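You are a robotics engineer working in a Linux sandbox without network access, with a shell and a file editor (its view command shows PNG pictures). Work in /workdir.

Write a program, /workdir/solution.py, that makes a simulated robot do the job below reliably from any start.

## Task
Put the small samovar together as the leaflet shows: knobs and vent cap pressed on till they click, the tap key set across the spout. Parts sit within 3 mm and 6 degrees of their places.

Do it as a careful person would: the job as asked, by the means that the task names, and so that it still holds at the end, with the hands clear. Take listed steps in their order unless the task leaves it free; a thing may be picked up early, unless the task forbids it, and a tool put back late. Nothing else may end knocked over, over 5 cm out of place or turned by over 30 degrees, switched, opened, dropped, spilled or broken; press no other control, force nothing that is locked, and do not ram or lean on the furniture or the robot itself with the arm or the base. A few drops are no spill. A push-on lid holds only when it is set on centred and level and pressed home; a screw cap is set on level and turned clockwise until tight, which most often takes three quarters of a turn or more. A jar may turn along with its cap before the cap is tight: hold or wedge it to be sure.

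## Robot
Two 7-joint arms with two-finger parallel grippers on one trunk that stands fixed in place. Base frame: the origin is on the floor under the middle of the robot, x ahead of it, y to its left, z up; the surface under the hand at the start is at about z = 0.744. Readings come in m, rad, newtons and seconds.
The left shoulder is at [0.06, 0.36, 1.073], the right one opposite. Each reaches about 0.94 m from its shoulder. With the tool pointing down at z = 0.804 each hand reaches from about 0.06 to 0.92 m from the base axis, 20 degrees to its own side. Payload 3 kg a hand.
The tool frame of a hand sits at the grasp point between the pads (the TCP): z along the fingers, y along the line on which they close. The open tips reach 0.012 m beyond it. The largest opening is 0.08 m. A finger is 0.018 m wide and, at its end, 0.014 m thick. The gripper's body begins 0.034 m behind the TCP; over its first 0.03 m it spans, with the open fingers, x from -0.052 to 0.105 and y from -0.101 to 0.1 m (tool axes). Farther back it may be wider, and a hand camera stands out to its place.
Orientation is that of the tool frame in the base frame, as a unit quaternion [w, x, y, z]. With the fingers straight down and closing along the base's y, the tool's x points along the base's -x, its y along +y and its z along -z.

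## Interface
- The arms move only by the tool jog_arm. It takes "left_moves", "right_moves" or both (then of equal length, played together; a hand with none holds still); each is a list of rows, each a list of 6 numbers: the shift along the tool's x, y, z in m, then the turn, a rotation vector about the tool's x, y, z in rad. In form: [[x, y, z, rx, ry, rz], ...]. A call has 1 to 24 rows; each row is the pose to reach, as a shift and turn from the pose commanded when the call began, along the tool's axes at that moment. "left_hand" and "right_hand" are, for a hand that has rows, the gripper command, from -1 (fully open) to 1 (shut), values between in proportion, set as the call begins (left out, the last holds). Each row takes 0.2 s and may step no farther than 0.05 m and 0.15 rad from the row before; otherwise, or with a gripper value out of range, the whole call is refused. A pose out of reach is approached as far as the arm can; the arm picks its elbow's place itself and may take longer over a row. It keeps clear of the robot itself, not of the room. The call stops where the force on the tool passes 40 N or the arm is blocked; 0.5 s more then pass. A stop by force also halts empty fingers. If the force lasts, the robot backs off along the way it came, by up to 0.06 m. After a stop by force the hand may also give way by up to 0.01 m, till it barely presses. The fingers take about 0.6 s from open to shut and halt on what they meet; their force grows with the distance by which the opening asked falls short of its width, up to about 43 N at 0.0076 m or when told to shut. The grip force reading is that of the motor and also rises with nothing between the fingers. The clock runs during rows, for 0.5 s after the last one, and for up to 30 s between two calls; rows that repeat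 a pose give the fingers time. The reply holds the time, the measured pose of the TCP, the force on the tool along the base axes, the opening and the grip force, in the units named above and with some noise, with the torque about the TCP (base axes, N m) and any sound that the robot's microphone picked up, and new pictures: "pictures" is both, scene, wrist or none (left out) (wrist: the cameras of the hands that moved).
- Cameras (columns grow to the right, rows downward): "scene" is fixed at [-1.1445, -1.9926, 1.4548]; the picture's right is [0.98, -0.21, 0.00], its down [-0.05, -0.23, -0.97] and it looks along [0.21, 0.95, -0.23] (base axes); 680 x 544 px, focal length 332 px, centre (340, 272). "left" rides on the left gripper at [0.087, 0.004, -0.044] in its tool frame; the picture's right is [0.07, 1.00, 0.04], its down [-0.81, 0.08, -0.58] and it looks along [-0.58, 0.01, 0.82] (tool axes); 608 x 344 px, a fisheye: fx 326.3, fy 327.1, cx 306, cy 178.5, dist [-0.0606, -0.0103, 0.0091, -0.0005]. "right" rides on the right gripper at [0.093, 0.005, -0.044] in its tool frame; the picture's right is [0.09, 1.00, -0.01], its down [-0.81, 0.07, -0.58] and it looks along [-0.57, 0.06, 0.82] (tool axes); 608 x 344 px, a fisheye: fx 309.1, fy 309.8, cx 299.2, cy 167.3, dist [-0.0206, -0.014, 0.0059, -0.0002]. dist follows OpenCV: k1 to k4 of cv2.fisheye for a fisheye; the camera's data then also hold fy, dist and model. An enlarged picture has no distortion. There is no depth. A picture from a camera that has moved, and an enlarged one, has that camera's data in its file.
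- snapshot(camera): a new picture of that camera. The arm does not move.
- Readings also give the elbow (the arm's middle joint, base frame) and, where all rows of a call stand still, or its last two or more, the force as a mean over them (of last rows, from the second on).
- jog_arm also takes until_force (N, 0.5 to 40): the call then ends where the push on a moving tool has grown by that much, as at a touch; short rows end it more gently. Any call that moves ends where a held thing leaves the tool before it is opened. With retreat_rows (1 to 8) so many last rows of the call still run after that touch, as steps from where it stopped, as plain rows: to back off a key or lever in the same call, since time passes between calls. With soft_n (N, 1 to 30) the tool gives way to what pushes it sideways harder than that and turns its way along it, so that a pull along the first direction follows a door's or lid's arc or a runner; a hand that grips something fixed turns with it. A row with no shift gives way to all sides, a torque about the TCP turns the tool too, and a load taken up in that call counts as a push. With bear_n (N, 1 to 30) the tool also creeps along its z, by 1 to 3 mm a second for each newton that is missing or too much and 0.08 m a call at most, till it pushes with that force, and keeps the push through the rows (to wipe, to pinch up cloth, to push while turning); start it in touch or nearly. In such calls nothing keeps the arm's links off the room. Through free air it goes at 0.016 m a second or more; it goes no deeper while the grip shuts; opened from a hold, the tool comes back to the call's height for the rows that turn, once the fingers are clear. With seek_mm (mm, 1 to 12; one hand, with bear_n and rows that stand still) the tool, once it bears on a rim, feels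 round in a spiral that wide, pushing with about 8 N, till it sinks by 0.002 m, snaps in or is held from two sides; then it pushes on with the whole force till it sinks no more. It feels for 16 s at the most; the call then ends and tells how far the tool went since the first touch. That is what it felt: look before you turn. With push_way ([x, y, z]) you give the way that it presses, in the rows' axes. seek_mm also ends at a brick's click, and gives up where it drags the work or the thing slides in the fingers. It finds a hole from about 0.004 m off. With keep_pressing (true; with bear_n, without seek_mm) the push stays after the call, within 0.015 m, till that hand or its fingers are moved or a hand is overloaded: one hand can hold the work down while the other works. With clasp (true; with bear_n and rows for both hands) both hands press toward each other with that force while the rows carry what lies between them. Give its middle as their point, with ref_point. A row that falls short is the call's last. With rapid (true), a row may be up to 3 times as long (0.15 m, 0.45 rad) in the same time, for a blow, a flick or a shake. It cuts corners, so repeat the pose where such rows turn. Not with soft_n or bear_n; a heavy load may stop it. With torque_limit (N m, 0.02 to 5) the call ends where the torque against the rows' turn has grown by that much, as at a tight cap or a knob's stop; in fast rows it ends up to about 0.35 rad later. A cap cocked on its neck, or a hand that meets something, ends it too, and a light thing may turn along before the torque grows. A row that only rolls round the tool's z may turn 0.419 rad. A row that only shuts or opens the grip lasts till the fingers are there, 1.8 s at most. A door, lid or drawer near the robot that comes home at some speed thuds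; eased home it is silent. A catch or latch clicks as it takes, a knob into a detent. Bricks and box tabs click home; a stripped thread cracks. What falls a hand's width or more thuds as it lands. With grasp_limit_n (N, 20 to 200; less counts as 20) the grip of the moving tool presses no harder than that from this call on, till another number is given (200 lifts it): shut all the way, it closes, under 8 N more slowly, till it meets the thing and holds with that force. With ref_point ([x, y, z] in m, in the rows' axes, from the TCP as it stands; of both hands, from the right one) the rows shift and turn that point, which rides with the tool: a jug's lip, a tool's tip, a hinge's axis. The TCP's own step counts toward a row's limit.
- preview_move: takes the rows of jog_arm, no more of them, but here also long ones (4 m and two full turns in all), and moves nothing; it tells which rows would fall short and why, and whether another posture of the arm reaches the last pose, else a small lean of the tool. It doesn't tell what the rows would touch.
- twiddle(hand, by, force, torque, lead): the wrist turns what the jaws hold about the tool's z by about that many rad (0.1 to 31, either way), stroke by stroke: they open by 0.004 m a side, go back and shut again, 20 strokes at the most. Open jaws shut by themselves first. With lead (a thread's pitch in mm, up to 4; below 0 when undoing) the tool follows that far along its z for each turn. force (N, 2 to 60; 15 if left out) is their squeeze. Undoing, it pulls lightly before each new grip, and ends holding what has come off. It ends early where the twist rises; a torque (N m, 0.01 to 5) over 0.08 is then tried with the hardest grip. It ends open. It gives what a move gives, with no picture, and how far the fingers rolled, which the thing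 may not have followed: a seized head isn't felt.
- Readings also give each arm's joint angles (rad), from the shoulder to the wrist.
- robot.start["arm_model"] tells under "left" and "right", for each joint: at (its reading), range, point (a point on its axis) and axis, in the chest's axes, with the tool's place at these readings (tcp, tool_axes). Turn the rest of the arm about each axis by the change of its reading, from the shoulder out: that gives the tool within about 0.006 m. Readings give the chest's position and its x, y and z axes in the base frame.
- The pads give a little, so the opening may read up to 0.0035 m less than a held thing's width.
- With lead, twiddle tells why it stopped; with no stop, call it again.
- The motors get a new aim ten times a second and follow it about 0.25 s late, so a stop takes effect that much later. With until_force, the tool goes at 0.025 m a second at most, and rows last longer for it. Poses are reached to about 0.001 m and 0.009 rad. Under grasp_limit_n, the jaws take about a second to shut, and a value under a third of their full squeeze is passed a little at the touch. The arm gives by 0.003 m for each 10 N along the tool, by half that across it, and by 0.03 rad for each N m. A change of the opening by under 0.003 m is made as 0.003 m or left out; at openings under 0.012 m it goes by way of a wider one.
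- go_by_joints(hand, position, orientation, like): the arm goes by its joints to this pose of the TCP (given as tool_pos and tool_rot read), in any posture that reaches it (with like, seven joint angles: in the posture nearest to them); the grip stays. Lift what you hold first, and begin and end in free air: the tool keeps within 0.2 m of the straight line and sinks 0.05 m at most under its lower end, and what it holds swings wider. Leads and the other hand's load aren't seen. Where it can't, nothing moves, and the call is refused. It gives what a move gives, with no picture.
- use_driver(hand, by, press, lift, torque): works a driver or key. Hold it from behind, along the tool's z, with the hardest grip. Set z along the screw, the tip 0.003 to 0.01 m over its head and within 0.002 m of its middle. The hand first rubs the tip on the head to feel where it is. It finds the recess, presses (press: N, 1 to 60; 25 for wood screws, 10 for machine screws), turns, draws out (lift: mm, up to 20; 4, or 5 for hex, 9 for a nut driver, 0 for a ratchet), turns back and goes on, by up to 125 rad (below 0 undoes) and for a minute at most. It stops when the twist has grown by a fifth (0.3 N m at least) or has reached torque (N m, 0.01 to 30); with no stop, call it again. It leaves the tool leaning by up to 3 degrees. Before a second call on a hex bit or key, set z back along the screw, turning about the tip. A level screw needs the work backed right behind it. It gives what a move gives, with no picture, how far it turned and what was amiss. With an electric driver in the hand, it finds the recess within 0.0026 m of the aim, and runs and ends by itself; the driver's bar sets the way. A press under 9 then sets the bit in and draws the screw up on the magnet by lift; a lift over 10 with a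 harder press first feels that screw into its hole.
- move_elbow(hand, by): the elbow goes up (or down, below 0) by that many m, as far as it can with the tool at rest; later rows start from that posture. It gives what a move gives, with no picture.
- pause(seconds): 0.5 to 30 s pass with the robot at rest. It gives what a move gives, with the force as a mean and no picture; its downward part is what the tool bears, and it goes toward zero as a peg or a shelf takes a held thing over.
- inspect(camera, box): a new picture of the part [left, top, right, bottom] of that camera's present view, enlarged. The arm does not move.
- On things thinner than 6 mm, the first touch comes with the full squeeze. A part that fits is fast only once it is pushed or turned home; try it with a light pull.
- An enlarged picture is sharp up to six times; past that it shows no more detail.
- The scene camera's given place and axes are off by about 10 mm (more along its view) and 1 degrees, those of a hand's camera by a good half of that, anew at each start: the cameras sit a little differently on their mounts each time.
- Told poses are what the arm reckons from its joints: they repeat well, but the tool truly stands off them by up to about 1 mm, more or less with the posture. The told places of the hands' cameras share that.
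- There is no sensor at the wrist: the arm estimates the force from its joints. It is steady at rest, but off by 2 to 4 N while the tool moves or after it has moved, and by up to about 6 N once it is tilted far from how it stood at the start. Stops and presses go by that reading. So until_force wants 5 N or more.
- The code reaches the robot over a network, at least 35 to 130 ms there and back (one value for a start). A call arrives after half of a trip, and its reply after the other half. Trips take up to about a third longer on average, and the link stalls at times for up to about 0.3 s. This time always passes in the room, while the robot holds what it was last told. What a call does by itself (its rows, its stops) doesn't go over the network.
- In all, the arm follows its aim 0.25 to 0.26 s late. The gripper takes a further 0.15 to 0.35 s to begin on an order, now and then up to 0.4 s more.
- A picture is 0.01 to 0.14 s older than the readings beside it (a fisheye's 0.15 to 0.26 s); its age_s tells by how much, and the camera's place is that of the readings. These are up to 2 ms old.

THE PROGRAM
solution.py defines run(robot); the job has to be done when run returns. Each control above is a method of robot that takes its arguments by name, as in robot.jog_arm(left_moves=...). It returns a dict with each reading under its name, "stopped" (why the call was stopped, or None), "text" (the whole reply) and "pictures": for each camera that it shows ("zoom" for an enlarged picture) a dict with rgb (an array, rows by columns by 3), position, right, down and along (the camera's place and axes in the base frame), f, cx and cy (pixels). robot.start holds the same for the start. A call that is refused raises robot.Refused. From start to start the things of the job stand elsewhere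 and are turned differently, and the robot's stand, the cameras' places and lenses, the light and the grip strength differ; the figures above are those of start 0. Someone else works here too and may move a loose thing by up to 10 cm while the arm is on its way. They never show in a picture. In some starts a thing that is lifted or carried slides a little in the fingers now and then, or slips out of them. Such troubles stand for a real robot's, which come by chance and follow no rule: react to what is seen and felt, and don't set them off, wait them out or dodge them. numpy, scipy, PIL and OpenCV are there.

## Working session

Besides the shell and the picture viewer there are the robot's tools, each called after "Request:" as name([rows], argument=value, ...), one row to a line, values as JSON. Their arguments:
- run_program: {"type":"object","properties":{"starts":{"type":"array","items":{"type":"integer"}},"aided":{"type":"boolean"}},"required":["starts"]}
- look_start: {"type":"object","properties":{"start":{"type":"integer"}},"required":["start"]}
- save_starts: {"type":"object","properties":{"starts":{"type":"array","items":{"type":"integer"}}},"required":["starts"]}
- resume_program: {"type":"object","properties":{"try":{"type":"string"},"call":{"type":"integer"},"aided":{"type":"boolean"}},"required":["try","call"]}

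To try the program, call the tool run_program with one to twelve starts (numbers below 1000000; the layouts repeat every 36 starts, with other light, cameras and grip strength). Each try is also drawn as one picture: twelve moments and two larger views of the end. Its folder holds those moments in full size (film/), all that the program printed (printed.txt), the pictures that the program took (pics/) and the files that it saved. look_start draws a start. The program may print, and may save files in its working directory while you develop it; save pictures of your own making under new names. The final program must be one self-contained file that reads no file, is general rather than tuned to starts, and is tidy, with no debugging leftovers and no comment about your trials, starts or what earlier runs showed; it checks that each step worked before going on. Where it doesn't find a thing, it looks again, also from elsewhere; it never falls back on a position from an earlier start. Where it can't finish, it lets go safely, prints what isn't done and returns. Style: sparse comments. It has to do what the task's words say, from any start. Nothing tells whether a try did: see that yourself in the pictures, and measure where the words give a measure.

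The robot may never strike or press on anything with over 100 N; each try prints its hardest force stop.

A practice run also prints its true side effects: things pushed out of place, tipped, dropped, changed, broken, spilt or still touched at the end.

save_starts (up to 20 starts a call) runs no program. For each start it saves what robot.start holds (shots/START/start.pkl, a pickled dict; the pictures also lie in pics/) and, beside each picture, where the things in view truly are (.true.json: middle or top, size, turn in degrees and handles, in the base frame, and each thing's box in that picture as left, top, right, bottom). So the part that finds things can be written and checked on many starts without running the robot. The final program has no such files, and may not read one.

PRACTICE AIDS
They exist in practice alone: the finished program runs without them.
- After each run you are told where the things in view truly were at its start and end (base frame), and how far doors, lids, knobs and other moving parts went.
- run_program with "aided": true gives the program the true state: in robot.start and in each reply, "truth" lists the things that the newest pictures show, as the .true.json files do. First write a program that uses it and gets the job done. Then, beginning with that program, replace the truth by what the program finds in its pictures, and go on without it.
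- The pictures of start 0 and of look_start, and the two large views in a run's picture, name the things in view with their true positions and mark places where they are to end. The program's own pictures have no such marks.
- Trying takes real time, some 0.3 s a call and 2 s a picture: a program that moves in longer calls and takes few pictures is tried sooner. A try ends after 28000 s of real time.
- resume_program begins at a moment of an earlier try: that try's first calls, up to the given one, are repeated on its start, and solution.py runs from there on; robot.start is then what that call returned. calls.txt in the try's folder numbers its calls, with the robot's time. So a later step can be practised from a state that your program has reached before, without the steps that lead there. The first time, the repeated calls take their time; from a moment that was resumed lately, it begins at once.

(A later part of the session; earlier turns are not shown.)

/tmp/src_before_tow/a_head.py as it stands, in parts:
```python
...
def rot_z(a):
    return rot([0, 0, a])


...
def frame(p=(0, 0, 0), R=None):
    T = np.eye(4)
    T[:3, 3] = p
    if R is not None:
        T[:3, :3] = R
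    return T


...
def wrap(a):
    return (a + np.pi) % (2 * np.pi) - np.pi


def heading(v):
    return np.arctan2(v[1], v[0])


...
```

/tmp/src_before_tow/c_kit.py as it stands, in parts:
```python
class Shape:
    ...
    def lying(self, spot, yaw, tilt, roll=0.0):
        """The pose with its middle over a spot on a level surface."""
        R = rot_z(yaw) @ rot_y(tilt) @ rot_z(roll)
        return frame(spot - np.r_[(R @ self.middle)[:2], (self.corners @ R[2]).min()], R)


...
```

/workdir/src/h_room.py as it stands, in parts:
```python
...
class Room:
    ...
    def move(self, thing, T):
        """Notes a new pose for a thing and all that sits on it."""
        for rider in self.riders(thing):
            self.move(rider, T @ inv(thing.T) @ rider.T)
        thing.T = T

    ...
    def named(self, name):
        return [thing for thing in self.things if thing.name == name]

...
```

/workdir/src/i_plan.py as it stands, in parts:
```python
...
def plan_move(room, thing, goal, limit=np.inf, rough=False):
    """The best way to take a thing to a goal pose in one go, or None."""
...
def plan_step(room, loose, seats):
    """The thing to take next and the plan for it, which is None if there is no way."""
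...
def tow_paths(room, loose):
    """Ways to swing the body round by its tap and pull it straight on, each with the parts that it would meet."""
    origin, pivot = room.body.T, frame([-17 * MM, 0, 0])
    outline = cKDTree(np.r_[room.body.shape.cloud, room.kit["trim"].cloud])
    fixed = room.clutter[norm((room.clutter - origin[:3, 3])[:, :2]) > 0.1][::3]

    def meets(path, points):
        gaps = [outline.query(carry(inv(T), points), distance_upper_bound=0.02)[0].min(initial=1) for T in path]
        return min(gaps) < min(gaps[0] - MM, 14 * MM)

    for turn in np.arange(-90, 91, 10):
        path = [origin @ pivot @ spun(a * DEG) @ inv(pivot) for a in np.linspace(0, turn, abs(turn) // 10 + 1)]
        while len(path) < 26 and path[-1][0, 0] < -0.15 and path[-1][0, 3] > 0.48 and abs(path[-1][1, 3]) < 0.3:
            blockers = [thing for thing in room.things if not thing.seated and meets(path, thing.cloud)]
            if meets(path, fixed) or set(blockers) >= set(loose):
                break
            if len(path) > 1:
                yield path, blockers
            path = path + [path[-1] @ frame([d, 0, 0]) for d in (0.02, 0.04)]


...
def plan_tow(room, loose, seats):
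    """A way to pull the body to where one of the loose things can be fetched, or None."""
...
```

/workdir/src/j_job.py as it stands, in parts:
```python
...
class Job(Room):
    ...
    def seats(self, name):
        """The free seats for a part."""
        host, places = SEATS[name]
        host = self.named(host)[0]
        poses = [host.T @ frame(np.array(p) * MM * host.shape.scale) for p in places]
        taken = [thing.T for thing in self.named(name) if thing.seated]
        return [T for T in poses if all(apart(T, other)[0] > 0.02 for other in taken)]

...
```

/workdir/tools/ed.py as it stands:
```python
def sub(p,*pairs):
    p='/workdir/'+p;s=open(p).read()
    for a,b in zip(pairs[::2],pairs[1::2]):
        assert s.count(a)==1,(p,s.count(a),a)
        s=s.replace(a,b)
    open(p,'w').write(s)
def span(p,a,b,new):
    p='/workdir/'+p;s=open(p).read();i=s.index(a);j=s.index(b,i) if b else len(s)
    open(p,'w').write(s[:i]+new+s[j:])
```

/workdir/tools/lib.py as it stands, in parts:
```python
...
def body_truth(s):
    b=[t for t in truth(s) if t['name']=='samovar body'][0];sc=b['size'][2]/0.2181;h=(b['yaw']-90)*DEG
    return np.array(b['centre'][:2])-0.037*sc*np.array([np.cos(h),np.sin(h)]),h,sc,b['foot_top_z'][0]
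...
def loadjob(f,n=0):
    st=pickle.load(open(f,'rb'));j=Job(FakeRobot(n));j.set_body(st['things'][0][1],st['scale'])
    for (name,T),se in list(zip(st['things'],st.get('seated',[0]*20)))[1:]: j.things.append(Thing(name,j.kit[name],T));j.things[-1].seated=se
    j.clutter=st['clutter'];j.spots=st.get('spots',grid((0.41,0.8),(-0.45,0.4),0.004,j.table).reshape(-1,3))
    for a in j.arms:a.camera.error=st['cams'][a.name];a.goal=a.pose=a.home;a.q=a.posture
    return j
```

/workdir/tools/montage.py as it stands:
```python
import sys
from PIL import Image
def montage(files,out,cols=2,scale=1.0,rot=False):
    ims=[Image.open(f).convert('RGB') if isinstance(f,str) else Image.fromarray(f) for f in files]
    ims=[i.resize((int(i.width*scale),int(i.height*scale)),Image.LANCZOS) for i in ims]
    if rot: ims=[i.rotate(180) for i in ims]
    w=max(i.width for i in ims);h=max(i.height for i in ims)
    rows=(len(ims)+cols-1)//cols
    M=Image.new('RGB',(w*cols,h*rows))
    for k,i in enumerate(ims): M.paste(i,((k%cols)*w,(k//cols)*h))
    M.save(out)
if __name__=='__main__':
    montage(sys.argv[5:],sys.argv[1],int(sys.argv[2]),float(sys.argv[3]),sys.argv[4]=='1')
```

```bash
cd /workdir/tools; cat t27.py; cat lib.py; cat x_debug.py; ls states | tr '\n' ' '; ls ../runs | tr '\n' ' '
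```

```text
from lib import *
ims=[]
for f in sys.argv[1:]:
    j=loadjob(f if '/' in f else f'/workdir/tools/states/{f}/state.pkl')
    if '/' not in f:j.survey(survey(int(f),cams={a.name:a.camera for a in j.arms}))
    im=np.full((500,700,3),255,np.uint8)
    def px(X): return np.c_[350-X[:,1]*500,500-(X[:,0]-0.15)*500].astype(int)
    for q,z in zip(px(j.clutter),j.clutter[:,2]-j.table): cv2.circle(im,tuple(q),1,(255,int(min(255,z*700)),0),-1)
    for t in j.things:
        for q in px(t.cloud): cv2.circle(im,tuple(q),0,(0,0,200),-1)
        cv2.putText(im,t.name,tuple(px(t.middle[None])[0]),0,0.4,(0,0,0))
    cv2.putText(im,f,(5,15),0,0.5,(0,0,0))
    ims.append(im)
while len(ims)%2: ims.append(0*ims[0])
Image.fromarray(np.concatenate([np.concatenate(ims[k:k+2],1) for k in range(0,len(ims),2)])).save('/workdir/view/a.png')
import pickle,glob,sys,json,time,os
for _f in sorted(glob.glob('/workdir/src/*.py')): exec(compile(open(_f).read(),_f,'exec'))
from PIL import Image
sys.path.insert(0,'/workdir/tools')
from montage import montage
np.set_printoptions(precision=4,suppress=True,linewidth=160)
def loadpic(f):
    p=json.load(open(f[:-4]+'.json'));p['rgb']=np.array(Image.open(f).convert('RGB'))
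    if 'dist' in p:p['dist']=np.array(p['dist'])
    return p
def draw(v,items,k=1,others=()):
    im=cv2.resize(v.rgb,None,fx=k,fy=k,interpolation=cv2.INTER_CUBIC)
    for shape,T in items:
        t=Trace(shape,T,v,others)
        for q,o in zip(t.uv,t.weight):
            cv2.circle(im,tuple(np.round(((q+0.5)*k-0.5)*16).astype(int)),14,(0,255,0) if o==1 else (0,200,255),-1,cv2.LINE_AA,4)
    return im
def truth(s):
    seen={}
    for c in ['scene','left','right']:
        for t in json.load(open(f'/workdir/shots/{s}/pics/000_{c}.true.json'))['things']: seen[(t['name'],tuple(t['centre']))]=t
    return list(seen.values())
def survey(s,run='008',cams=None):
    cams=cams or dict(left=Camera(),right=Camera())
    return [View(loadpic(f),cams[f[:-4].split('_')[-1]]) for f in sorted(glob.glob(f'/workdir/runs/{run}_start{s}/pics/*t.png')) if '/000_' not in f]
def body_truth(s):
    b=[t for t in truth(s) if t['name']=='samovar body'][0];sc=b['size'][2]/0.2181;h=(b['yaw']-90)*DEG
    return np.array(b['centre'][:2])-0.037*sc*np.array([np.cos(h),np.sin(h)]),h,sc,b['foot_top_z'][0]
class FakeRobot:
    def __init__(s,n): s.start=pickle.load(open(f'/workdir/shots/{n}/start.pkl','rb'))
def loadjob(f,n=0):
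    st=pickle.load(open(f,'rb'));j=Job(FakeRobot(n));j.set_body(st['things'][0][1],st['scale'])
    for (name,T),se in list(zip(st['things'],st.get('seated',[0]*20)))[1:]: j.things.append(Thing(name,j.kit[name],T));j.things[-1].seated=se
    j.clutter=st['clutter'];j.spots=st.get('spots',grid((0.41,0.8),(-0.45,0.4),0.004,j.table).reshape(-1,3))
    for a in j.arms:a.camera.error=st['cams'][a.name];a.goal=a.pose=a.home;a.q=a.posture
    return j
import pickle as _pk, time as _tm, traceback as _tb
from PIL import Image as _Im
np.set_printoptions(precision=4,suppress=True,linewidth=200)
_L=open('log.txt','w');_S=dict(n=0,job=None,truth=None,call=0,t=0)
def log(*a): print('[%d %.0fs]'%(_S['call'],_S['t']),*a,file=_L,flush=True)
def _d(A,B):
    return 'd=%s r=%s'%(np.round((B[:3,3]-A[:3,3])*1000,1),np.round(rotvec(B[:3,:3]@A[:3,:3].T)/DEG,1))
class _R:
    def __init__(s,r): s.r=r;s.start=r.start;s.Refused=r.Refused
    def __getattr__(s,n):
        def f(**k):
            r=getattr(s.r,n)(**k);_S['call']+=1;_S['t']=r.get('time_s',_S['t'])
            extra=[l for l in r['text'].splitlines() if not l.startswith(('left_','right_','time_s','chest','truth','stops so far')) and 'joints allow a turn' not in l]
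            extra=[l.split('; the commanded')[0].replace('the force on the tool changed by as much as was asked','TOUCH').replace(' hand out of reach, approached as far as the arm can','SHORT') for l in extra]
            if n not in('snapshot','inspect') and (extra or n=='go_by_joints' or 'bear_n' in k or k.get('until_force',12)!=12 or 'grasp_limit_n' in k):
                h=k.get('hand','left' if 'left_moves' in k else 'right')
                log('   ',n[:3],h[0],' '.join('%s=%s'%(a[:5],b) for a,b in k.items() if a in('until_force','bear_n','seek_mm','grasp_limit_n','soft_n')),r[h+'_tool_pos'],'F',r[h+'_force'],'w',r[h+'_grip_width'],r[h+'_gripper_force'],' | '.join(extra)[:200])
            return r
        return f
_loc=locate
def locate(shape,guesses,views,radius,doubt,level=True,axes=np.eye(3),others=(),**k):
    T,s=_loc(shape,guesses,views,radius,doubt,level,axes,others,**k)
    who=_tb.extract_stack()[-2].name
    if who not in('identify','sighting','fitted'):
        name=[n for n,x in _S['job'].kit.items() if x.lathes[0] is shape.lathes[0]][0];v=views[0];_S['n']+=1
        log('  fit%03d'%_S['n'],who,name,'sup %.2f'%s,_d(guesses[0],T))
        im=v.rgb.copy();t=Trace(shape,T,v,others)
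        for q,o in zip(t.uv,t.weight):cv2.circle(im,tuple(np.round(q*16).astype(int)),14,(0,255,0) if o==1 else (0,200,255),-1,cv2.LINE_AA,4)
        _Im.fromarray(im).save('fit%03d.jpg'%_S['n'],quality=90)
    return T,s
_pm=plan_step
def plan_step(room,loose,seats):
    t=_tm.process_time();thing,p=_pm(room,loose,seats)
    if seats or not p:log('  plan',thing.name,thing.middle,'->',p and p.goal[:3,3],p and p.rough,p and '%s cost %.1f lean %.0f/%.0f'%(p.arm.name,p.cost,angle((thing.T@p.grip)[:3,2],-UP)/DEG,angle((p.goal@p.grip)[:3,2],-UP)/DEG),'%.1fs'%(_tm.process_time()-t))
    return thing,p
def _wrap(cls,n,show=lambda s,r:''):
    f=getattr(cls,n)
    def g(s,*a,**k):
        try:r=f(s,*a,**k)
        except Failed as e: log(n,'FAILED',e);raise
        if show(s,r) is not None:log(n,*[x for x in a if isinstance(x,str)],show(s,r))
        return r
    setattr(cls,n,g)
def _state(s,name):
    _pk.dump(dict(things=[(t.name,t.T) for t in s.things],seated=[t.seated for t in s.things],scale=s.body.shape.scale,cams={a.name:a.camera.error for a in s.arms},clutter=s.clutter,spots=s.spots),open(name,'wb'))
def _stock(s,r):
    _state(s,'state.pkl' if not _S.get('st') else 'state%d.pkl'%_S['call']);_S['st']=1
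    return ' '.join('%s %.2f'%(t.name,t.score) for t in s.things)
_press=Job.press
def press(s,arm,target):
    log('  press short %.1f'%((arm.pose-target)[2,3]/MM));r=_press(s,arm,target);log('  pressed',r,_d(target,arm.pose),arm.force);return r
Job.press=press
_wrap(Job,'tow_body');_wrap(Job,'swivel');_wrap(Job,'follow_body',lambda s,r:'%s lid %s'%(r,[round(heading((inv(s.body.T)@t.T)[:,0])/DEG,1) for t in s.named('lid')]));_wrap(Job,'search_seats',lambda s,r:r);_wrap(Job,'fit');_wrap(Job,'take_stock',_stock);_wrap(Job,'identify',lambda s,r:r and '%s %.2f %s tilt %.0f'%(r.name,r.score,r.middle,angle(r.T[:3,2],UP)/DEG))
_init=Job.__init__
def _i(s,r):_init(s,r);_S['job']=s
Job.__init__=_i
_run=run
def run(robot):
    try:_run(_R(robot))
    except Exception: log(_tb.format_exc());print('CRASH',_tb.format_exc().splitlines()[-1])
    if _S['job'] and _S['job'].body:_state(_S['job'],'end.pkl')
    import resource;log('maxrss',resource.getrusage(0).ru_maxrss//1000,'cpu %.0f'%_tm.process_time())
0 1 10 11 2 3 4 5 6 7 8 9 002_start0 004_start0 005_start0 006_start0 007_start0 008_start0 008_start1 008_start10 008_start11 008_start2 008_start3 008_start4 008_start5 008_start6 008_start7 008_start8 008_start9 009_start0 009_start3 009_start6 010_start0 011_start1 012_start1 013_start1 013_start2 013_start8 014_start0 014_start2 014_start6 014_start8 015_start0 015_start2 015_start3 015_start4 015_start5 015_start6 016_start3 017_start10 017_start11 017_start2 017_start3 017_start4 017_start5 017_start6 017_start7 017_start9 018_start3 019_start10 019_start12 019_start13 019_start14 019_start15 019_start16 019_start17 019_start3 019_start7 019_start9 020_start12 021_start12 022_start12 022_start15 022_start18 022_start19 022_start20 022_start21 022_start22 022_start7 023_start15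 024_start15 025_start15 
```

```bash
cd /workdir; cat src/d_vision.py
```

```text
# ---------------------------------------------------------------- vision

class Camera:
    """How a hand camera truly sits against its told place."""

    def __init__(self):
        self.error = np.eye(4)


class View:
    """One picture with its camera model."""

    def __init__(self, picture, camera):
        u, _, v = np.linalg.svd(np.c_[picture["right"], picture["down"], picture["along"]])
        self.told = frame(picture["position"], u @ v)
        self.camera = camera
        self.rgb = np.asarray(picture["rgb"], np.uint8)
        self.size = np.array(self.rgb.shape[1::-1])
        self.f = np.array([picture["f"], picture.get("fy", picture["f"])])
        self.centre = np.array([picture["cx"], picture["cy"]])
        self.dist = picture["dist"] if picture.get("model") == "fisheye" else None
        self.tone = cv2.GaussianBlur(16 * np.sqrt(self.rgb.astype(np.float32) + 8), (0, 0), 0.8)

    @property
    def T(self):
        return self.told @ self.camera.error

    @property
    def eye(self):
        return self.T[:3, 3]

    def bend(self, t):
        return t * np.polyval(np.r_[self.dist[::-1], 1], t * t)

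    def pixels(self, Y):
        """Pixels of points given in the camera's own frame."""
        if self.dist is None:
            return self.centre + self.f * Y[..., :2] / np.maximum(Y[..., 2:], 1e-3)
        r = norm(Y[..., :2])[..., None] + 1e-12
        t = np.minimum(np.arctan2(r, Y[..., 2:]), 1.5)
        return self.centre + self.f * self.bend(t) * Y[..., :2] / r

    def project(self, X):
        return self.pixels(carry(inv(self.T), X))

    def inside(self, uv, border=3):
        return ((uv >= border) & (uv <= self.size - 1 - border)).all(-1)

    def pixel_size(self, X):
        return norm(X - self.eye) / self.f[0]

    @lru_cache(6)
    def gaps(self):
        """Distance in pixels to the nearest edge, for each of eight edge directions."""
        gx, gy = (cv2.Scharr(self.tone, cv2.CV_32F, a, 1 - a, scale=1 / 32) for a in (1, 0))
        xx, yy, xy = (gx * gx).sum(2), (gy * gy).sum(2), (gx * gy).sum(2)
        way = 0.5 * np.arctan2(2 * xy, xx - yy)
        size = 20 * np.sqrt((xx + yy + np.hypot(xx - yy, 2 * xy)) / 2)
        low = max(40.0, 3.5 * float(np.percentile(size, 25)))
        edge = cv2.Canny((size * np.cos(way)).astype(np.int16), (size * np.sin(way)).astype(np.int16),
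                         low, 1.7 * low, L2gradient=True) > 0
        return np.array([
            cv2.distanceTransform((~edge | (np.cos(2 * way - k * np.pi / 4) < 0.72)).astype(np.uint8), cv2.DIST_L2, 3)
            for k in range(8)])

    @lru_cache(6)
    def pull(self, blur):
        """Nearness to an edge by direction, lessened where edges crowd and nil along the border."""
        near = np.exp(-0.5 * (np.minimum(self.gaps(), 6 * blur) / blur) ** 2)
        box = (int(12 * blur) | 1,) * 2
        return np.array([np.pad((m - 0.6 * cv2.blur(m, box))[1:-1, 1:-1], 1) for m in near])

    @lru_cache(12)
    def bare(self):
        """Where a whole picture shows the bare table top."""
        fine, broad = (norm(np.concatenate(np.gradient(tone, axis=(0, 1)), 2))
                       for tone in (self.tone, cv2.GaussianBlur(self.tone, (0, 0), 2.5)))
        sharp = cv2.GaussianBlur(fine - 1.15 * broad, (0, 0), 0.7) > max(1.3, 2.2 * np.percentile(fine, 25))
        labels, n = ndimage.label(ndimage.distance_transform_edt(~sharp) > 3.5)
        votes = np.bincount(self.sample(labels, self.project(grid(*WORK_AREA, 0.01, TABLE_GUESS)), 0).ravel(),
                            minlength=n + 1)
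        votes[0] = 0
        tones = np.array([ndimage.mean(self.tone[..., c], labels, np.arange(n + 1)) for c in range(3)]).T
        main = tones[votes.argmax()]
        alike = (norm(unit(tones) - unit(main)) < 0.015) & (np.abs(norm(tones) / norm(main) - 1) < 0.15)
        core = ((np.bincount(labels.ravel()) > 5000) & (votes > 40) & alike)[labels]
        return ndimage.distance_transform_edt(~core) <= 3 if core.any() else core

    def sample(self, image, uv, outside):
        seen = self.inside(uv, 0)
        uv = np.where(seen[..., None], uv, 0).round().astype(int)
        return np.where(seen, image[uv[..., 1], uv[..., 0]], outside)

    def silhouette(self, shape, T):
        mask = np.zeros(self.rgb.shape[:2], np.uint8)
        for rings in shape.rings:
            uv = np.clip(self.project(carry(T, rings)), -4000, 4000).round().astype(np.int32)
            for a, b in zip(uv, uv[1:]):
                cv2.fillConvexPoly(mask, cv2.convexHull(np.r_[a, b]), 1)
        return mask


class Trace:
    """The edges of a posed shape that a view should show."""

    def __init__(self, shape, T, view, others=(), count=170):
        eye = carry(inv(T), view.eye)
        pixel = view.pixel_size(carry(T, shape.middle))
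        step = max(min(shape.radius, 250 * pixel) * 2 * np.pi / count, pixel)
        X, tangents, outline = shape.edges(eye, step)
        keep = view.inside(view.project(carry(T, X)))
        keep[keep] = ~shape.hides(X[keep], eye)
        for other, pose in others:
            keep[keep] = ~other.hides(carry(inv(pose) @ T, X[keep]), carry(inv(pose), view.eye))
        self.view, self.X = view, X[keep]
        self.uv = view.project(carry(T, self.X))
        along = unit(view.project(carry(T, self.X + 1e-4 * tangents[keep])) - self.uv)
        self.normal = np.c_[-along[:, 1], along[:, 0]]
        self.way = np.round(heading(self.normal.T) * 8 / np.pi).astype(int) % 8
        self.weight = np.where(outline[keep], 1.0, 0.5)
        self.length = self.weight.sum() * step
        self.tolerance = np.hypot(1.4, 0.12 * MM / pixel)

    def support(self):
        """The share of these edges that the picture has."""
        u, v = self.uv.round().astype(int).T
        near = np.exp(-0.5 * (self.view.gaps()[self.way, v, u] / self.tolerance) ** 2)
        return (near * self.weight).sum() / (self.weight.sum() + 5)

    def slide(self, shifts, blur):
        """How well the edges match at each of many pixel shifts."""
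        u, v = ((self.uv[:, k].round().astype(int) + shifts[:, k, None].round().astype(int)).clip(0, size - 1)
                for k, size in enumerate(self.view.size))
        near = self.view.pull(blur)[self.way, v, u]
        return near @ self.weight / (self.weight.sum() + 5)

    def offsets(self, reach):
        """How far along its normal each point's edge lies, and how much it counts."""
        if not len(self.X):
            return np.zeros(0), np.zeros(0)
        k = np.arange(-reach - 1, reach + 1.01, 0.5)
        line = self.uv[:, None] + self.normal[:, None] * k[:, None]
        side = (self.normal[:, ::-1] * [1.3, -1.3])[:, None]
        tone = sum(cv2.remap(self.view.tone, (line + s * side).astype(np.float32), None, cv2.INTER_LINEAR,
                             borderMode=cv2.BORDER_REPLICATE) for s in (-1, 0, 1)) / 3
        g = norm(tone[:, 2:] - tone[:, :-2])
        a, b, c, k = g[:, :-2], g[:, 1:-1], g[:, 2:], k[2:-2]
        merit = ((b >= c) & (b > a)) * b / (b + 12) * np.exp(-0.5 * (k / (0.7 * reach)) ** 2)
        best = np.arange(len(g)), merit.argmax(1)
        a, b, c = a[best], b[best], c[best]
        off = k[best[1]] + 0.25 * np.clip((a - c) / np.minimum(a - 2 * b + c, -1e-6), -1, 1)
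        trust = (merit[best] > 0) * np.clip((b - 2) / 4, 0, 1)
        return off, self.weight * trust / (1 + (off / max(0.7, reach / 2.5)) ** 2) ** 2


def nudged(T, pivot, x, axes=np.eye(3)):
    """T shifted by x[:3] and turned by x[3:] about a point of its own, both along the given axes."""
    c = carry(T, pivot)
    R = rot(axes @ x[3:6])
    return frame(c - R @ c + axes @ x[:3], R) @ T


def adjust(shape, views, place, x, doubt, reaches, others=(), count=170):
    """Fits parameters x to the pictures' edges. place(x, k) is the shape's pose for view k."""
    x = np.array(x, float)
    for reach in reaches:
        H, g = np.diag(doubt ** -2.0), -x / doubt ** 2
        for k, view in enumerate(views):
            trace = Trace(shape, place(x, k), view, others, count)
            off, weight = trace.offsets(reach)
            moved = np.array([carry(place(x + 1e-5 * e, k), trace.X) for e in np.eye(len(x))])
            J = ((view.project(moved) - trace.uv) * trace.normal).sum(2) / 1e-5
            weight = weight / max(2.0, reach / 2) ** 2
            H, g = H + (J * weight) @ J.T, g + J @ (weight * off)
        x += np.linalg.solve(H, g)
    return x


def disc_grid(radius, step):
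    k = np.arange(-np.floor(radius / step), np.floor(radius / step) + 1) * step
    points = np.stack(np.meshgrid(k, k), -1).reshape(-1, 2)
    return points[norm(points) <= radius]


def scan(shape, guesses, views, radius, level, others=()):
    """Slides each guess about, level or across the view. Gives (score, guess, shift), best first."""
    middle = carry(guesses[0], shape.middle)
    pixel = min(view.pixel_size(middle) for view in views)
    blur = float(np.clip(np.round(max(shape.radius / 40, radius / 30) / pixel), 2, 6))
    across = unit(np.cross(middle - views[0].eye, views[0].T[:3, 1]))
    plane = np.eye(3)[:2] if level else np.array([across, unit(np.cross(across, middle - views[0].eye))])
    shifts = disc_grid(radius, 1.2 * blur * pixel) @ plane
    found = []
    for T in guesses:
        middle = carry(T, shape.middle)
        score = np.mean([Trace(shape, T, view, others, 90).slide(
            view.project(middle + shifts) - view.project(middle), blur) for view in views], 0)
        found.append((score.max(), T, shifts[score.argmax()]))
    return sorted(found, key=lambda f: -f[0])


def locate(shape, guesses, views, radius, doubt, level=True, axes=np.eye(3), others=(), tries=3):
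    """The pose near one of the guesses that fits the views best, and its support.

    doubt gives how far the truth may be from a guess along and about the axes, in mm and degrees.
    """
    doubt = np.array(doubt) * np.repeat([MM, DEG], 3)
    pixel = min(view.pixel_size(carry(guesses[0], shape.middle)) for view in views)
    widest = np.clip((1.5 * MM + shape.radius / 20) / pixel, 6, 30)
    reaches = np.r_[widest, widest, np.geomspace(widest, 2, 9), 2].round()
    fits = []
    for _, guess, shift in scan(shape, guesses, views, radius, level, others)[:tries]:
        def place(x, _=0):
            return nudged(guess, shape.middle, x, axes)
        start = np.r_[shift @ axes, 0, 0, 0]
        fits.append(place(adjust(shape, views, place, start, doubt, reaches, others)))

    def support(T):
        return np.mean([Trace(shape, T, view, others).support() for view in views])

    T = max(fits, key=support)
    if shape.pinned:
        T = turn_by_pins(shape, T, views[0], others, 15 if doubt[5] < 15 * DEG else 180)
    return T, support(T)


def turn_by_pins(shape, T, view, others, span):
    """Turns a disc about its axis to where the picture shows its pins, if it does."""
    disc, pins = Shape(shape.lathes[:1], shape.scale), Shape(shape.lathes[1:], shape.scale)

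    def support(degrees):
        return Trace(pins, T @ spun(degrees * DEG), view, [*others, (disc, T)], 600).support()

    best = max(range(-span, span), key=support)
    best = max(best + np.arange(-0.8, 0.9, 0.2), key=support)
    return T @ spun(best * DEG) if support(best) > 0.48 else T


def relief(views, table):
    """Cells of the table top, and how high what stands on each may be."""
    cells = grid(*TABLE_AREA, CELL, table)
    heights = np.zeros(cells.shape[:2])
    solid = np.ones(heights.shape, bool)
    for level in np.r_[5:70:5, 70:301:15] * MM:
        for view in views:
            solid[solid] = ~view.sample(view.bare(), view.project(cells[solid] + level * UP), False)
        heights[solid] = level
    return cells, heights


def on_bare(X, views):
    """The share of these points that lie before bare table in the pictures, leaving out the worst."""
    shares = sorted(view.sample(view.bare(), view.project(X), False).mean() for view in views)
    return sum(shares[:-1]) / max(len(shares) - 1, 1)


def specks(X, views):
    """Which of these points lie in a small island of the bare table in two pictures or more."""
    count = 0
    for view in views:
        labels, _ = ndimage.label(~view.bare())
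        areas = np.bincount(labels.ravel())
        count += view.sample(((areas > 40) & (areas < 600))[labels], view.project(X), False)
    return count > 1


def sighting(shape, T, view):
    """Where one picture alone puts a shape that is roughly at T."""
    ray = unit(carry(T, shape.middle) - view.eye)
    guesses = [shifted(T, d * MM * ray) for d in (0, -12, 12, -24, 24)]
    return locate(shape, guesses, [view], 30 * MM, (20, 20, 20, 0.5, 0.5, 3), level=False, tries=2)


def calibrate(shape, T, views, reaches, sightings=()):
    """Fits an upright shape's place and size along with the cameras' seats. Gives its pose and scale."""
    cameras = list(dict.fromkeys(view.camera for view in views))

    def pose(x):
        return frame(T[:3, 3] + x[:3], rot_z(x[3]) @ T[:3, :3])

    def error(x, camera):
        e = x[5 + 6 * cameras.index(camera):][:6]
        return frame(e[:3], rot(e[3:]))

    def place(x, k):
        view = views[k]
        return view.T @ inv(view.told @ error(x, view.camera)) @ pose(x) @ np.diag([1 + x[4]] * 3 + [1])

    def misfit(x):
        X = shape.corners[::50]
        return np.concatenate([x / doubt] + [
            (view.project(carry(place(x, k), X)) - view.project(carry(seen, X))).ravel()
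            * support ** 2 * view.pixel_size(T[:3, 3]) / MM
            for k, (view, (seen, support)) in enumerate(zip(views, sightings))])

    x = np.concatenate([np.zeros(5)] + [np.r_[c.error[:3, 3], rotvec(c.error[:3, :3])] for c in cameras])
    doubt = np.r_[0.03, 0.03, 0.02, 0.3, 0.05, np.tile([5 * MM, 5 * MM, 12 * MM] + [0.6 * DEG] * 3, len(cameras))]
    if sightings:
        x = least_squares(misfit, x, x_scale=doubt, loss="soft_l1").x
    x = adjust(shape, views, place, x, doubt, reaches, count=240)
    for camera in cameras:
        camera.error = error(x, camera)
    return pose(x), shape.scale * (1 + x[4])


def tap_support(body, T, views):
    """How well the pictures bear out the tap, which alone tells the body's front from its back."""
    traces = [Trace(Shape(body.lathes[1::3], body.scale), T, view, [(body, T)], 600) for view in views]
    return sum(trace.support() * trace.length for trace in traces) / sum(trace.length + MM for trace in traces)


def tap_first(body, T, views):
    return max((T, T @ spun(np.pi)), key=lambda T: tap_support(body, T, views))


def find_body(views):
    """A first pose and scale of the body, from whole pictures."""
    cells, heights = relief(views, TABLE_GUESS)
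    r = CELL * norm(np.mgrid[-30:31, -30:31].T)
    tall = cv2.filter2D((heights > 0.14) * 1.0, -1, (r < 0.03) / (r < 0.03).sum())
    alone = cv2.filter2D((heights < 0.07) * 1.0, -1, (r > 0.08) / (r > 0.08).sum())
    spot = cells.reshape(-1, 3)[(tall * alone).argmax()]
    lathes = make_kit(1.0)["body"].lathes
    trunks = [Shape(lathes[:1], scale) for scale in (0.92, 0.96, 1.0, 1.04, 1.08)]
    (_, T, shift), trunk = max(((scan(trunk, [frame(spot + z * UP) for z in (-0.01, 0, 0.01)], views, 0.05, True)[0],
                                 trunk) for trunk in trunks), key=lambda f: f[0][0])
    T, scale = calibrate(trunk, shifted(T, shift), views, (10, 10, 8, 8, 6, 6, 4, 4, 3, 3))
    trunk, fittings = Shape(lathes[:1], scale), Shape(lathes[1:], scale)
    turns = scan(fittings, [T @ spun(a * DEG) for a in range(0, 360, 4)], views, 0, True, [(trunk, T)])
    T = max(turns, key=lambda f: f[0] - on_bare(carry(f[1], fittings.cloud), views))[1]
    T, scale = calibrate(Shape(lathes, scale), T, views, (6, 4, 4, 3, 3, 2))
    return tap_first(Shape(lathes, scale), T, views), scale
```

```bash
cd /workdir/tools; python t27.py ../runs/022_start15/state.pkl ../runs/017_start6/state.pkl ../runs/022_start19/state.pkl ../runs/019_start3/state.pkl ../runs/022_start22/state.pkl ../runs/019_start16/state.pkl; grep -v "go_ \|None None\|take_stock\|search_seats\|follow_body" ../runs/017_start6/log.txt | sed 's/F \[[^]]*\]//' | grep "plan\|shift\|FAILED" | cut -c1-140
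```

```text
[85 184s] shift_body FAILED no way was found to bring it to its seat
[85 184s] fit FAILED no way was found to bring it to its seat
[109 230s]   plan key [ 0.8533 -0.2039  0.7578] -> [ 0.5636 -0.1191  0.8056] False right cost 8.3 lean 20/20 0.5s
[129 262s] shift_body 
[129 262s]   plan key [ 0.8533 -0.2039  0.7578] -> [ 0.5629 -0.1314  0.8056] False right cost 8.8 lean 20/20 0.6s
[151 304s]   plan basket [ 0.6319 -0.3568  0.7613] -> [ 0.6791 -0.1363  0.8963] False right cost 0.7 lean 10/10 1.0s
[172 335s]   plan lid [0.7144 0.0781 0.7451] -> [ 0.6791 -0.1362  0.9004] False left cost 1.2 lean 10/10 1.5s
[199 390s]   plan knob [0.5323 0.0882 0.7396] -> [0.5148 0.116  0.7396] False right cost 0.6 lean 10/10 5.5s
[223 445s]   plan knob [0.5036 0.1184 0.7396] -> [ 0.6771 -0.1832  0.9128] False right cost 6.6 lean 25/65 3.1s
[253 499s]   plan knob [ 0.5293 -0.0604  0.7396] -> [0.5094 0.1254 0.7396] True right cost 4.2 lean 30/30 3.6s
[273 539s]   plan knob [0.5055 0.1154 0.7396] -> [0.5148 0.116  0.7396] False right cost 0.3 lean 10/10 3.3s
[292 576s]   plan knob [0.5038 0.116  0.7396] -> [ 0.6803 -0.0907  0.9128] False right cost 7.5 lean 25/65 1.4s
[320 631s]   plan cap [ 0.8218 -0.2754  0.7382] -> [ 0.6325 -0.1353  0.9129] False right cost 4.1 lean 10/10 1.5s
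[347 681s]   plan damper [ 0.4491 -0.1445  0.7431] -> [ 0.6783 -0.1367  0.9509] False right cost 0.1 lean 0/0 0.9s
[368 712s]   plan crown [0.5787 0.0077 0.7613] -> [ 0.6787 -0.1359  0.9128] False left cost 0.1 lean 10/10 0.9s
```

View /workdir/view/a.png

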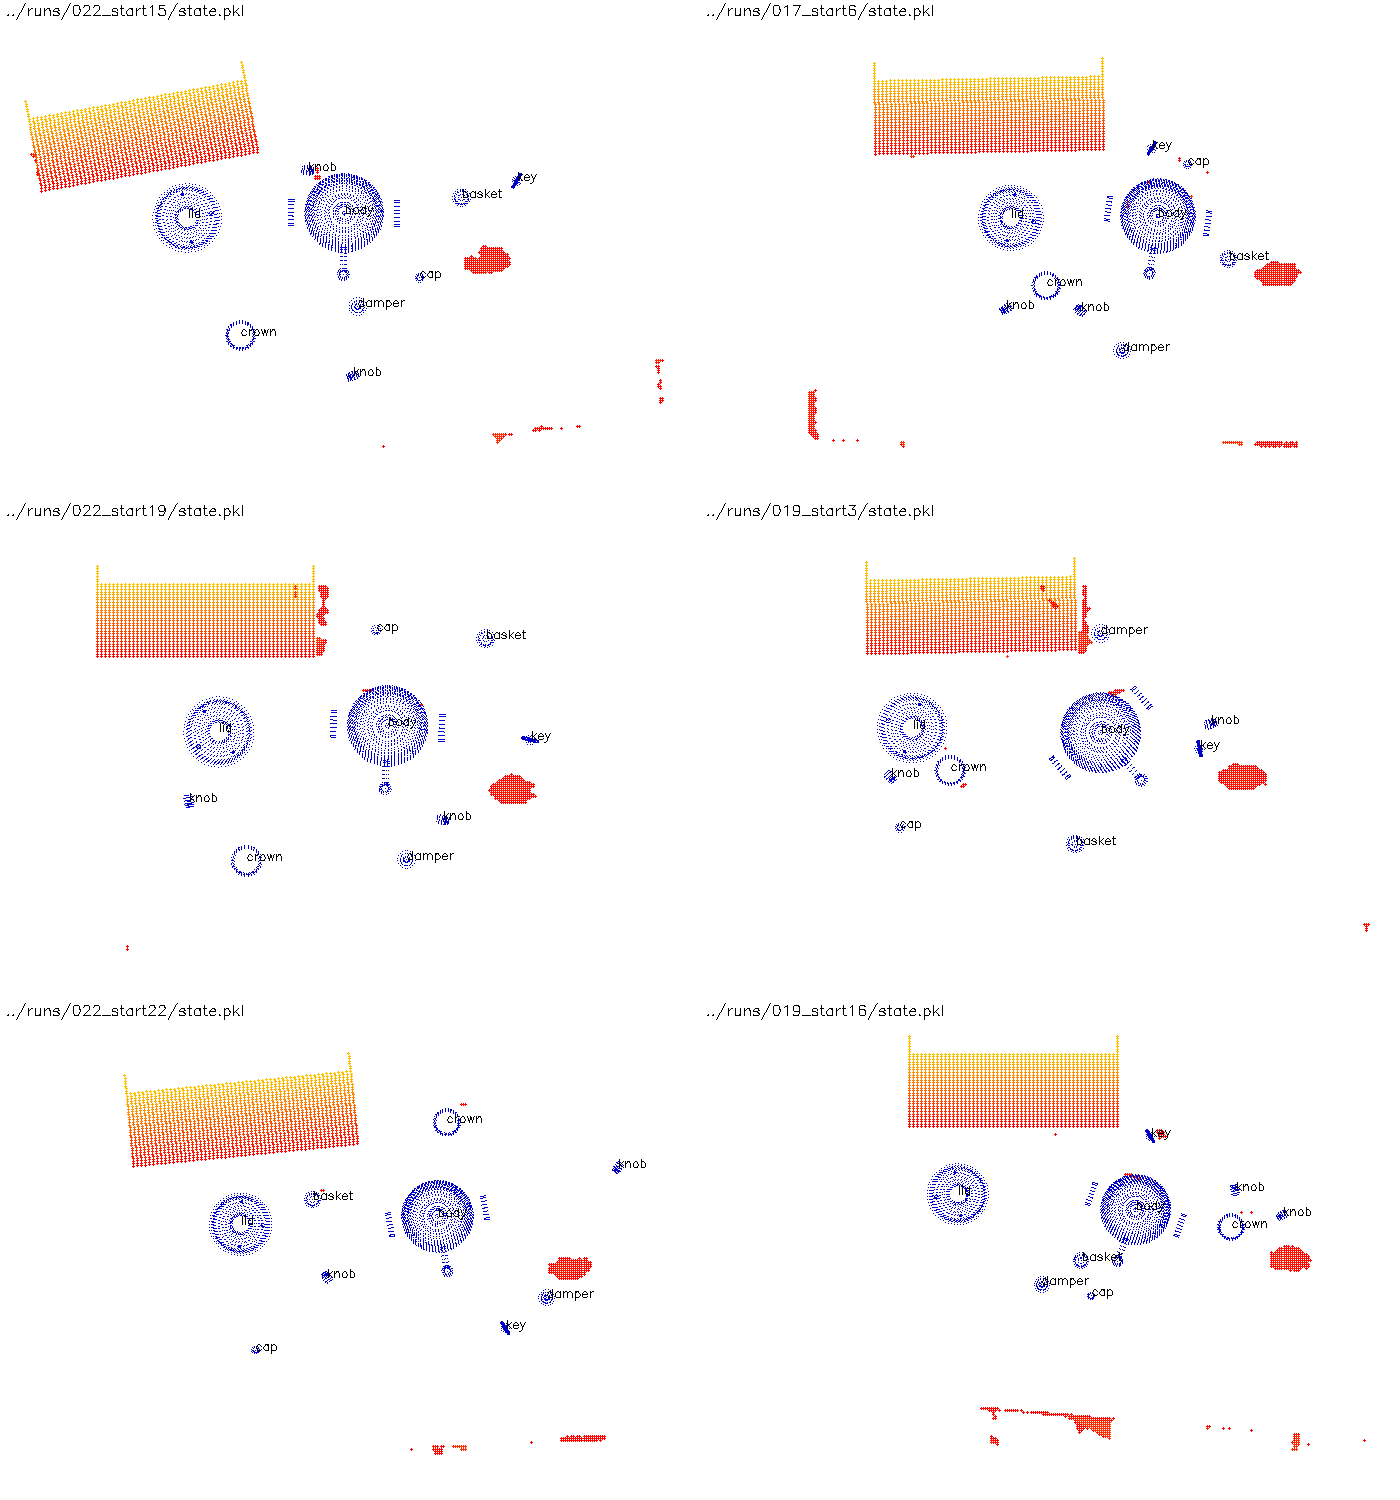

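```bash
cd /workdir/tools; python - <<'E'
from ed import *
sub('src/i_plan.py','path[-1][0, 0] < -0.15','path[-1][0, 0] < -0.6')
E
cat > t30.py <<'E'
from lib import *
import lib
j=loadjob(f'/workdir/runs/{sys.argv[1]}/state.pkl')
def timed(n):
    f=getattr(lib,n)
    def g(*a,**k):
        t=time.time();r=f(*a,**k);print('  ',n,'%.1f'%(time.time()-t),a[0].body.T[:2,3],'%.0f'%(heading(-a[0].body.T[:,0])/DEG),(r[1] is not None) if n=='plan_step' else bool(r),flush=True);return r
    setattr(lib,n,g)
timed('plan_step');timed('can_pick')
for t in j.things[1:]:
    alone=copy.copy(j);alone.things=[j.body,t];print(t.name)
    if not lib.plan_step(alone,[t],())[1]:
        t0=time.time();ways=list(tow_paths(j,[t]));print(len(ways),time.time()-t0)
        w=plan_tow(j,[t],());print(w and (w.path[-1][:2,3],[b.name for b in w.blockers]),time.time()-t0)
E
export OMP_NUM_THREADS=1; (timeout 200 python t30.py 017_start6 > /tmp/a.txt 2>&1 &  timeout 200 python t30.py 022_start15 > /tmp/b.txt 2>&1; wait); cat /tmp/a.txt /tmp/b.txt
```

```text
lid
   can_pick 0.4 [ 0.718 -0.216] -8 True
   plan_step 1.2 [ 0.718 -0.216] -8 True
crown
   can_pick 0.4 [ 0.718 -0.216] -8 True
   plan_step 1.2 [ 0.718 -0.216] -8 True
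damper
   can_pick 0.4 [ 0.718 -0.216] -8 True
   plan_step 1.2 [ 0.718 -0.216] -8 True
basket
   can_pick 0.4 [ 0.718 -0.216] -8 True
   plan_step 1.3 [ 0.718 -0.216] -8 True
knob
   can_pick 0.2 [ 0.718 -0.216] -8 True
   plan_step 0.6 [ 0.718 -0.216] -8 True
knob
   can_pick 0.2 [ 0.718 -0.216] -8 True
   plan_step 0.6 [ 0.718 -0.216] -8 True
cap
   can_pick 0.2 [ 0.718 -0.216] -8 False
   can_pick 0.9 [ 0.718 -0.216] -8 True
   plan_step 29.2 [ 0.718 -0.216] -8 False
67 0.34128451347351074
   can_pick 0.3 [ 0.5908 -0.0561] -48 True
   plan_step 1.2 [ 0.5908 -0.0561] -48 True
   can_pick 1.7 [ 0.718 -0.216] -8 True
   can_pick 0.9 [ 0.718 -0.216] -8 True
(array([ 0.5908, -0.0561]), ['crown', 'knob']) 4.59086537361145
key
   can_pick 0.1 [ 0.718 -0.216] -8 False
   can_pick 0.7 [ 0.718 -0.216] -8 False
   plan_step 0.7 [ 0.718 -0.216] -8 False
67 0.3352062702178955
   can_pick 0.1 [ 0.5908 -0.0561] -48 True
   plan_step 0.5 [ 0.5908 -0.0561] -48 True
   can_pick 1.7 [ 0.718 -0.216] -8 True
   can_pick 0.8 [ 0.718 -0.216] -8 True
(array([ 0.5908, -0.0561]), ['crown', 'knob']) 3.879077911376953
lid
   can_pick 0.4 [0.724  0.0118] -1 True
   plan_step 1.2 [0.724  0.0118] -1 True
crown
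   can_pick 0.4 [0.724  0.0118] -1 True
   plan_step 1.2 [0.724  0.0118] -1 True
damper
   can_pick 0.4 [0.724  0.0118] -1 True
   plan_step 1.4 [0.724  0.0118] -1 True
key
   can_pick 0.1 [0.724  0.0118] -1 True
   plan_step 0.4 [0.724  0.0118] -1 True
knob
   can_pick 0.1 [0.724  0.0118] -1 False
   can_pick 0.4 [0.724  0.0118] -1 False
   plan_step 0.5 [0.724  0.0118] -1 False
81 0.4393799304962158
   can_pick 0.3 [ 0.7037 -0.0316] 49 True
   plan_step 1.3 [ 0.7037 -0.0316] 49 True
(array([ 0.7037, -0.0316]), []) 2.264888048171997
basket
   can_pick 0.4 [0.724  0.0118] -1 True
   plan_step 1.2 [0.724  0.0118] -1 True
cap
   can_pick 0.5 [0.724  0.0118] -1 True
   plan_step 1.4 [0.724  0.0118] -1 True
knob
   can_pick 0.2 [0.724  0.0118] -1 True
   plan_step 0.6 [0.724  0.0118] -1 True
```

```bash
cd /workdir/tools; cat > t31.py <<'E'
from lib import *
j=loadjob('/workdir/runs/022_start15/state.pkl')
j.clutter=j.clutter[j.clutter[:,0]>0.75]
lid=j.named('lid')[0];kn=j.named('knob');key=j.named('key')[0];ba=j.named('basket')[0]
j.things=[j.body,key,ba,lid,kn[0]]
for t in (key,ba,lid): t.T=j.seats(t.name)[0];t.seated=True
k=kn[0]
for x,y in eval(sys.argv[1]):
    row=[]
    for h in (-80,-60,-45,-30,0,30,45,60,80):
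        j.move(j.body,frame([x,y,j.table],rot_z((180+h)*DEG)))
        cs=[]
        for seat in j.seats('knob'):
            best=np.inf
            for spot in ([0.5,0.3 if y<0.15 else 0.42],[0.5,-0.3 if y>-0.15 else -0.42]):
                k.T=k.shape.lying(np.r_[spot,j.table],np.pi,np.pi/2)
                p=plan_move(j,k,seat)
                if p:best=min(best,p.cost)
            cs.append('%.0f'%best)
        row.append('%4d:%s'%(h,'/'.join(cs)))
    print(x,y,' '.join(row),flush=True)
E
export OMP_NUM_THREADS=1; (timeout 550 python t31.py "[(0.72,0),(0.72,-0.22),(0.6,0),(0.6,-0.2)]" > /tmp/a.txt 2>&1 &  timeout 550 python t31.py "[(0.5,0),(0.5,-0.2),(0.5,0.15),(0.62,0.15)]" > /tmp/b.txt 2>&1; wait); cat /tmp/a.txt /tmp/b.txt; python - <<'E'
from lib import *
for s in range(36):
    try:
        p,h,sc,z=body_truth(s);print(s,p.round(2),'%.0f'%(wrap(h-np.pi)/DEG),end=' | ')
    except Exception as e: pass
E
```

```text
0.72 0  -80:6/inf  -60:6/7  -45:6/7  -30:6/7    0:5/6   30:6/6   45:6/5   60:6/6   80:inf/6
0.72 -0.22  -80:6/inf  -60:5/inf  -45:5/13  -30:5/6    0:5/5   30:5/5   45:5/5   60:6/5   80:inf/5
0.6 0  -80:6/7  -60:6/7  -45:6/7  -30:6/6    0:5/6   30:5/5   45:5/6   60:6/5   80:6/6
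0.6 -0.2  -80:6/8  -60:6/6  -45:5/5  -30:5/5    0:5/5   30:5/5   45:7/6   60:5/6   80:5/5
0.5 0  -80:6/6  -60:6/7  -45:6/7  -30:6/6    0:5/6   30:5/6   45:5/5   60:5/5   80:6/5
0.5 -0.2  -80:7/4  -60:6/4  -45:5/4  -30:7/7    0:6/6   30:4/5   45:4/5   60:7/7   80:7/7
0.5 0.15  -80:6/6  -60:6/5  -45:5/5  -30:5/5    0:5/5   30:5/6   45:5/6   60:5/7   80:5/5
0.62 0.15  -80:6/6  -60:6/5  -45:5/6  -30:5/5    0:5/5   30:5/6   45:6/6   60:6/5   80:inf/5
0 [ 0.76 -0.25] -25 | 1 [0.75 0.06] 35 | 2 [ 0.72 -0.05] 52 | 3 [ 0.69 -0.1 ] 41 | 4 [0.65 0.15] 52 | 5 [0.74 0.05] 41 | 6 [ 0.72 -0.22] -9 | 7 [0.76 0.1 ] -14 | 8 [0.69 0.01] -46 | 9 [ 0.79 -0.01] -16 | 10 [ 0.67 -0.12] -49 | 11 [ 0.68 -0.08] -44 | 
```

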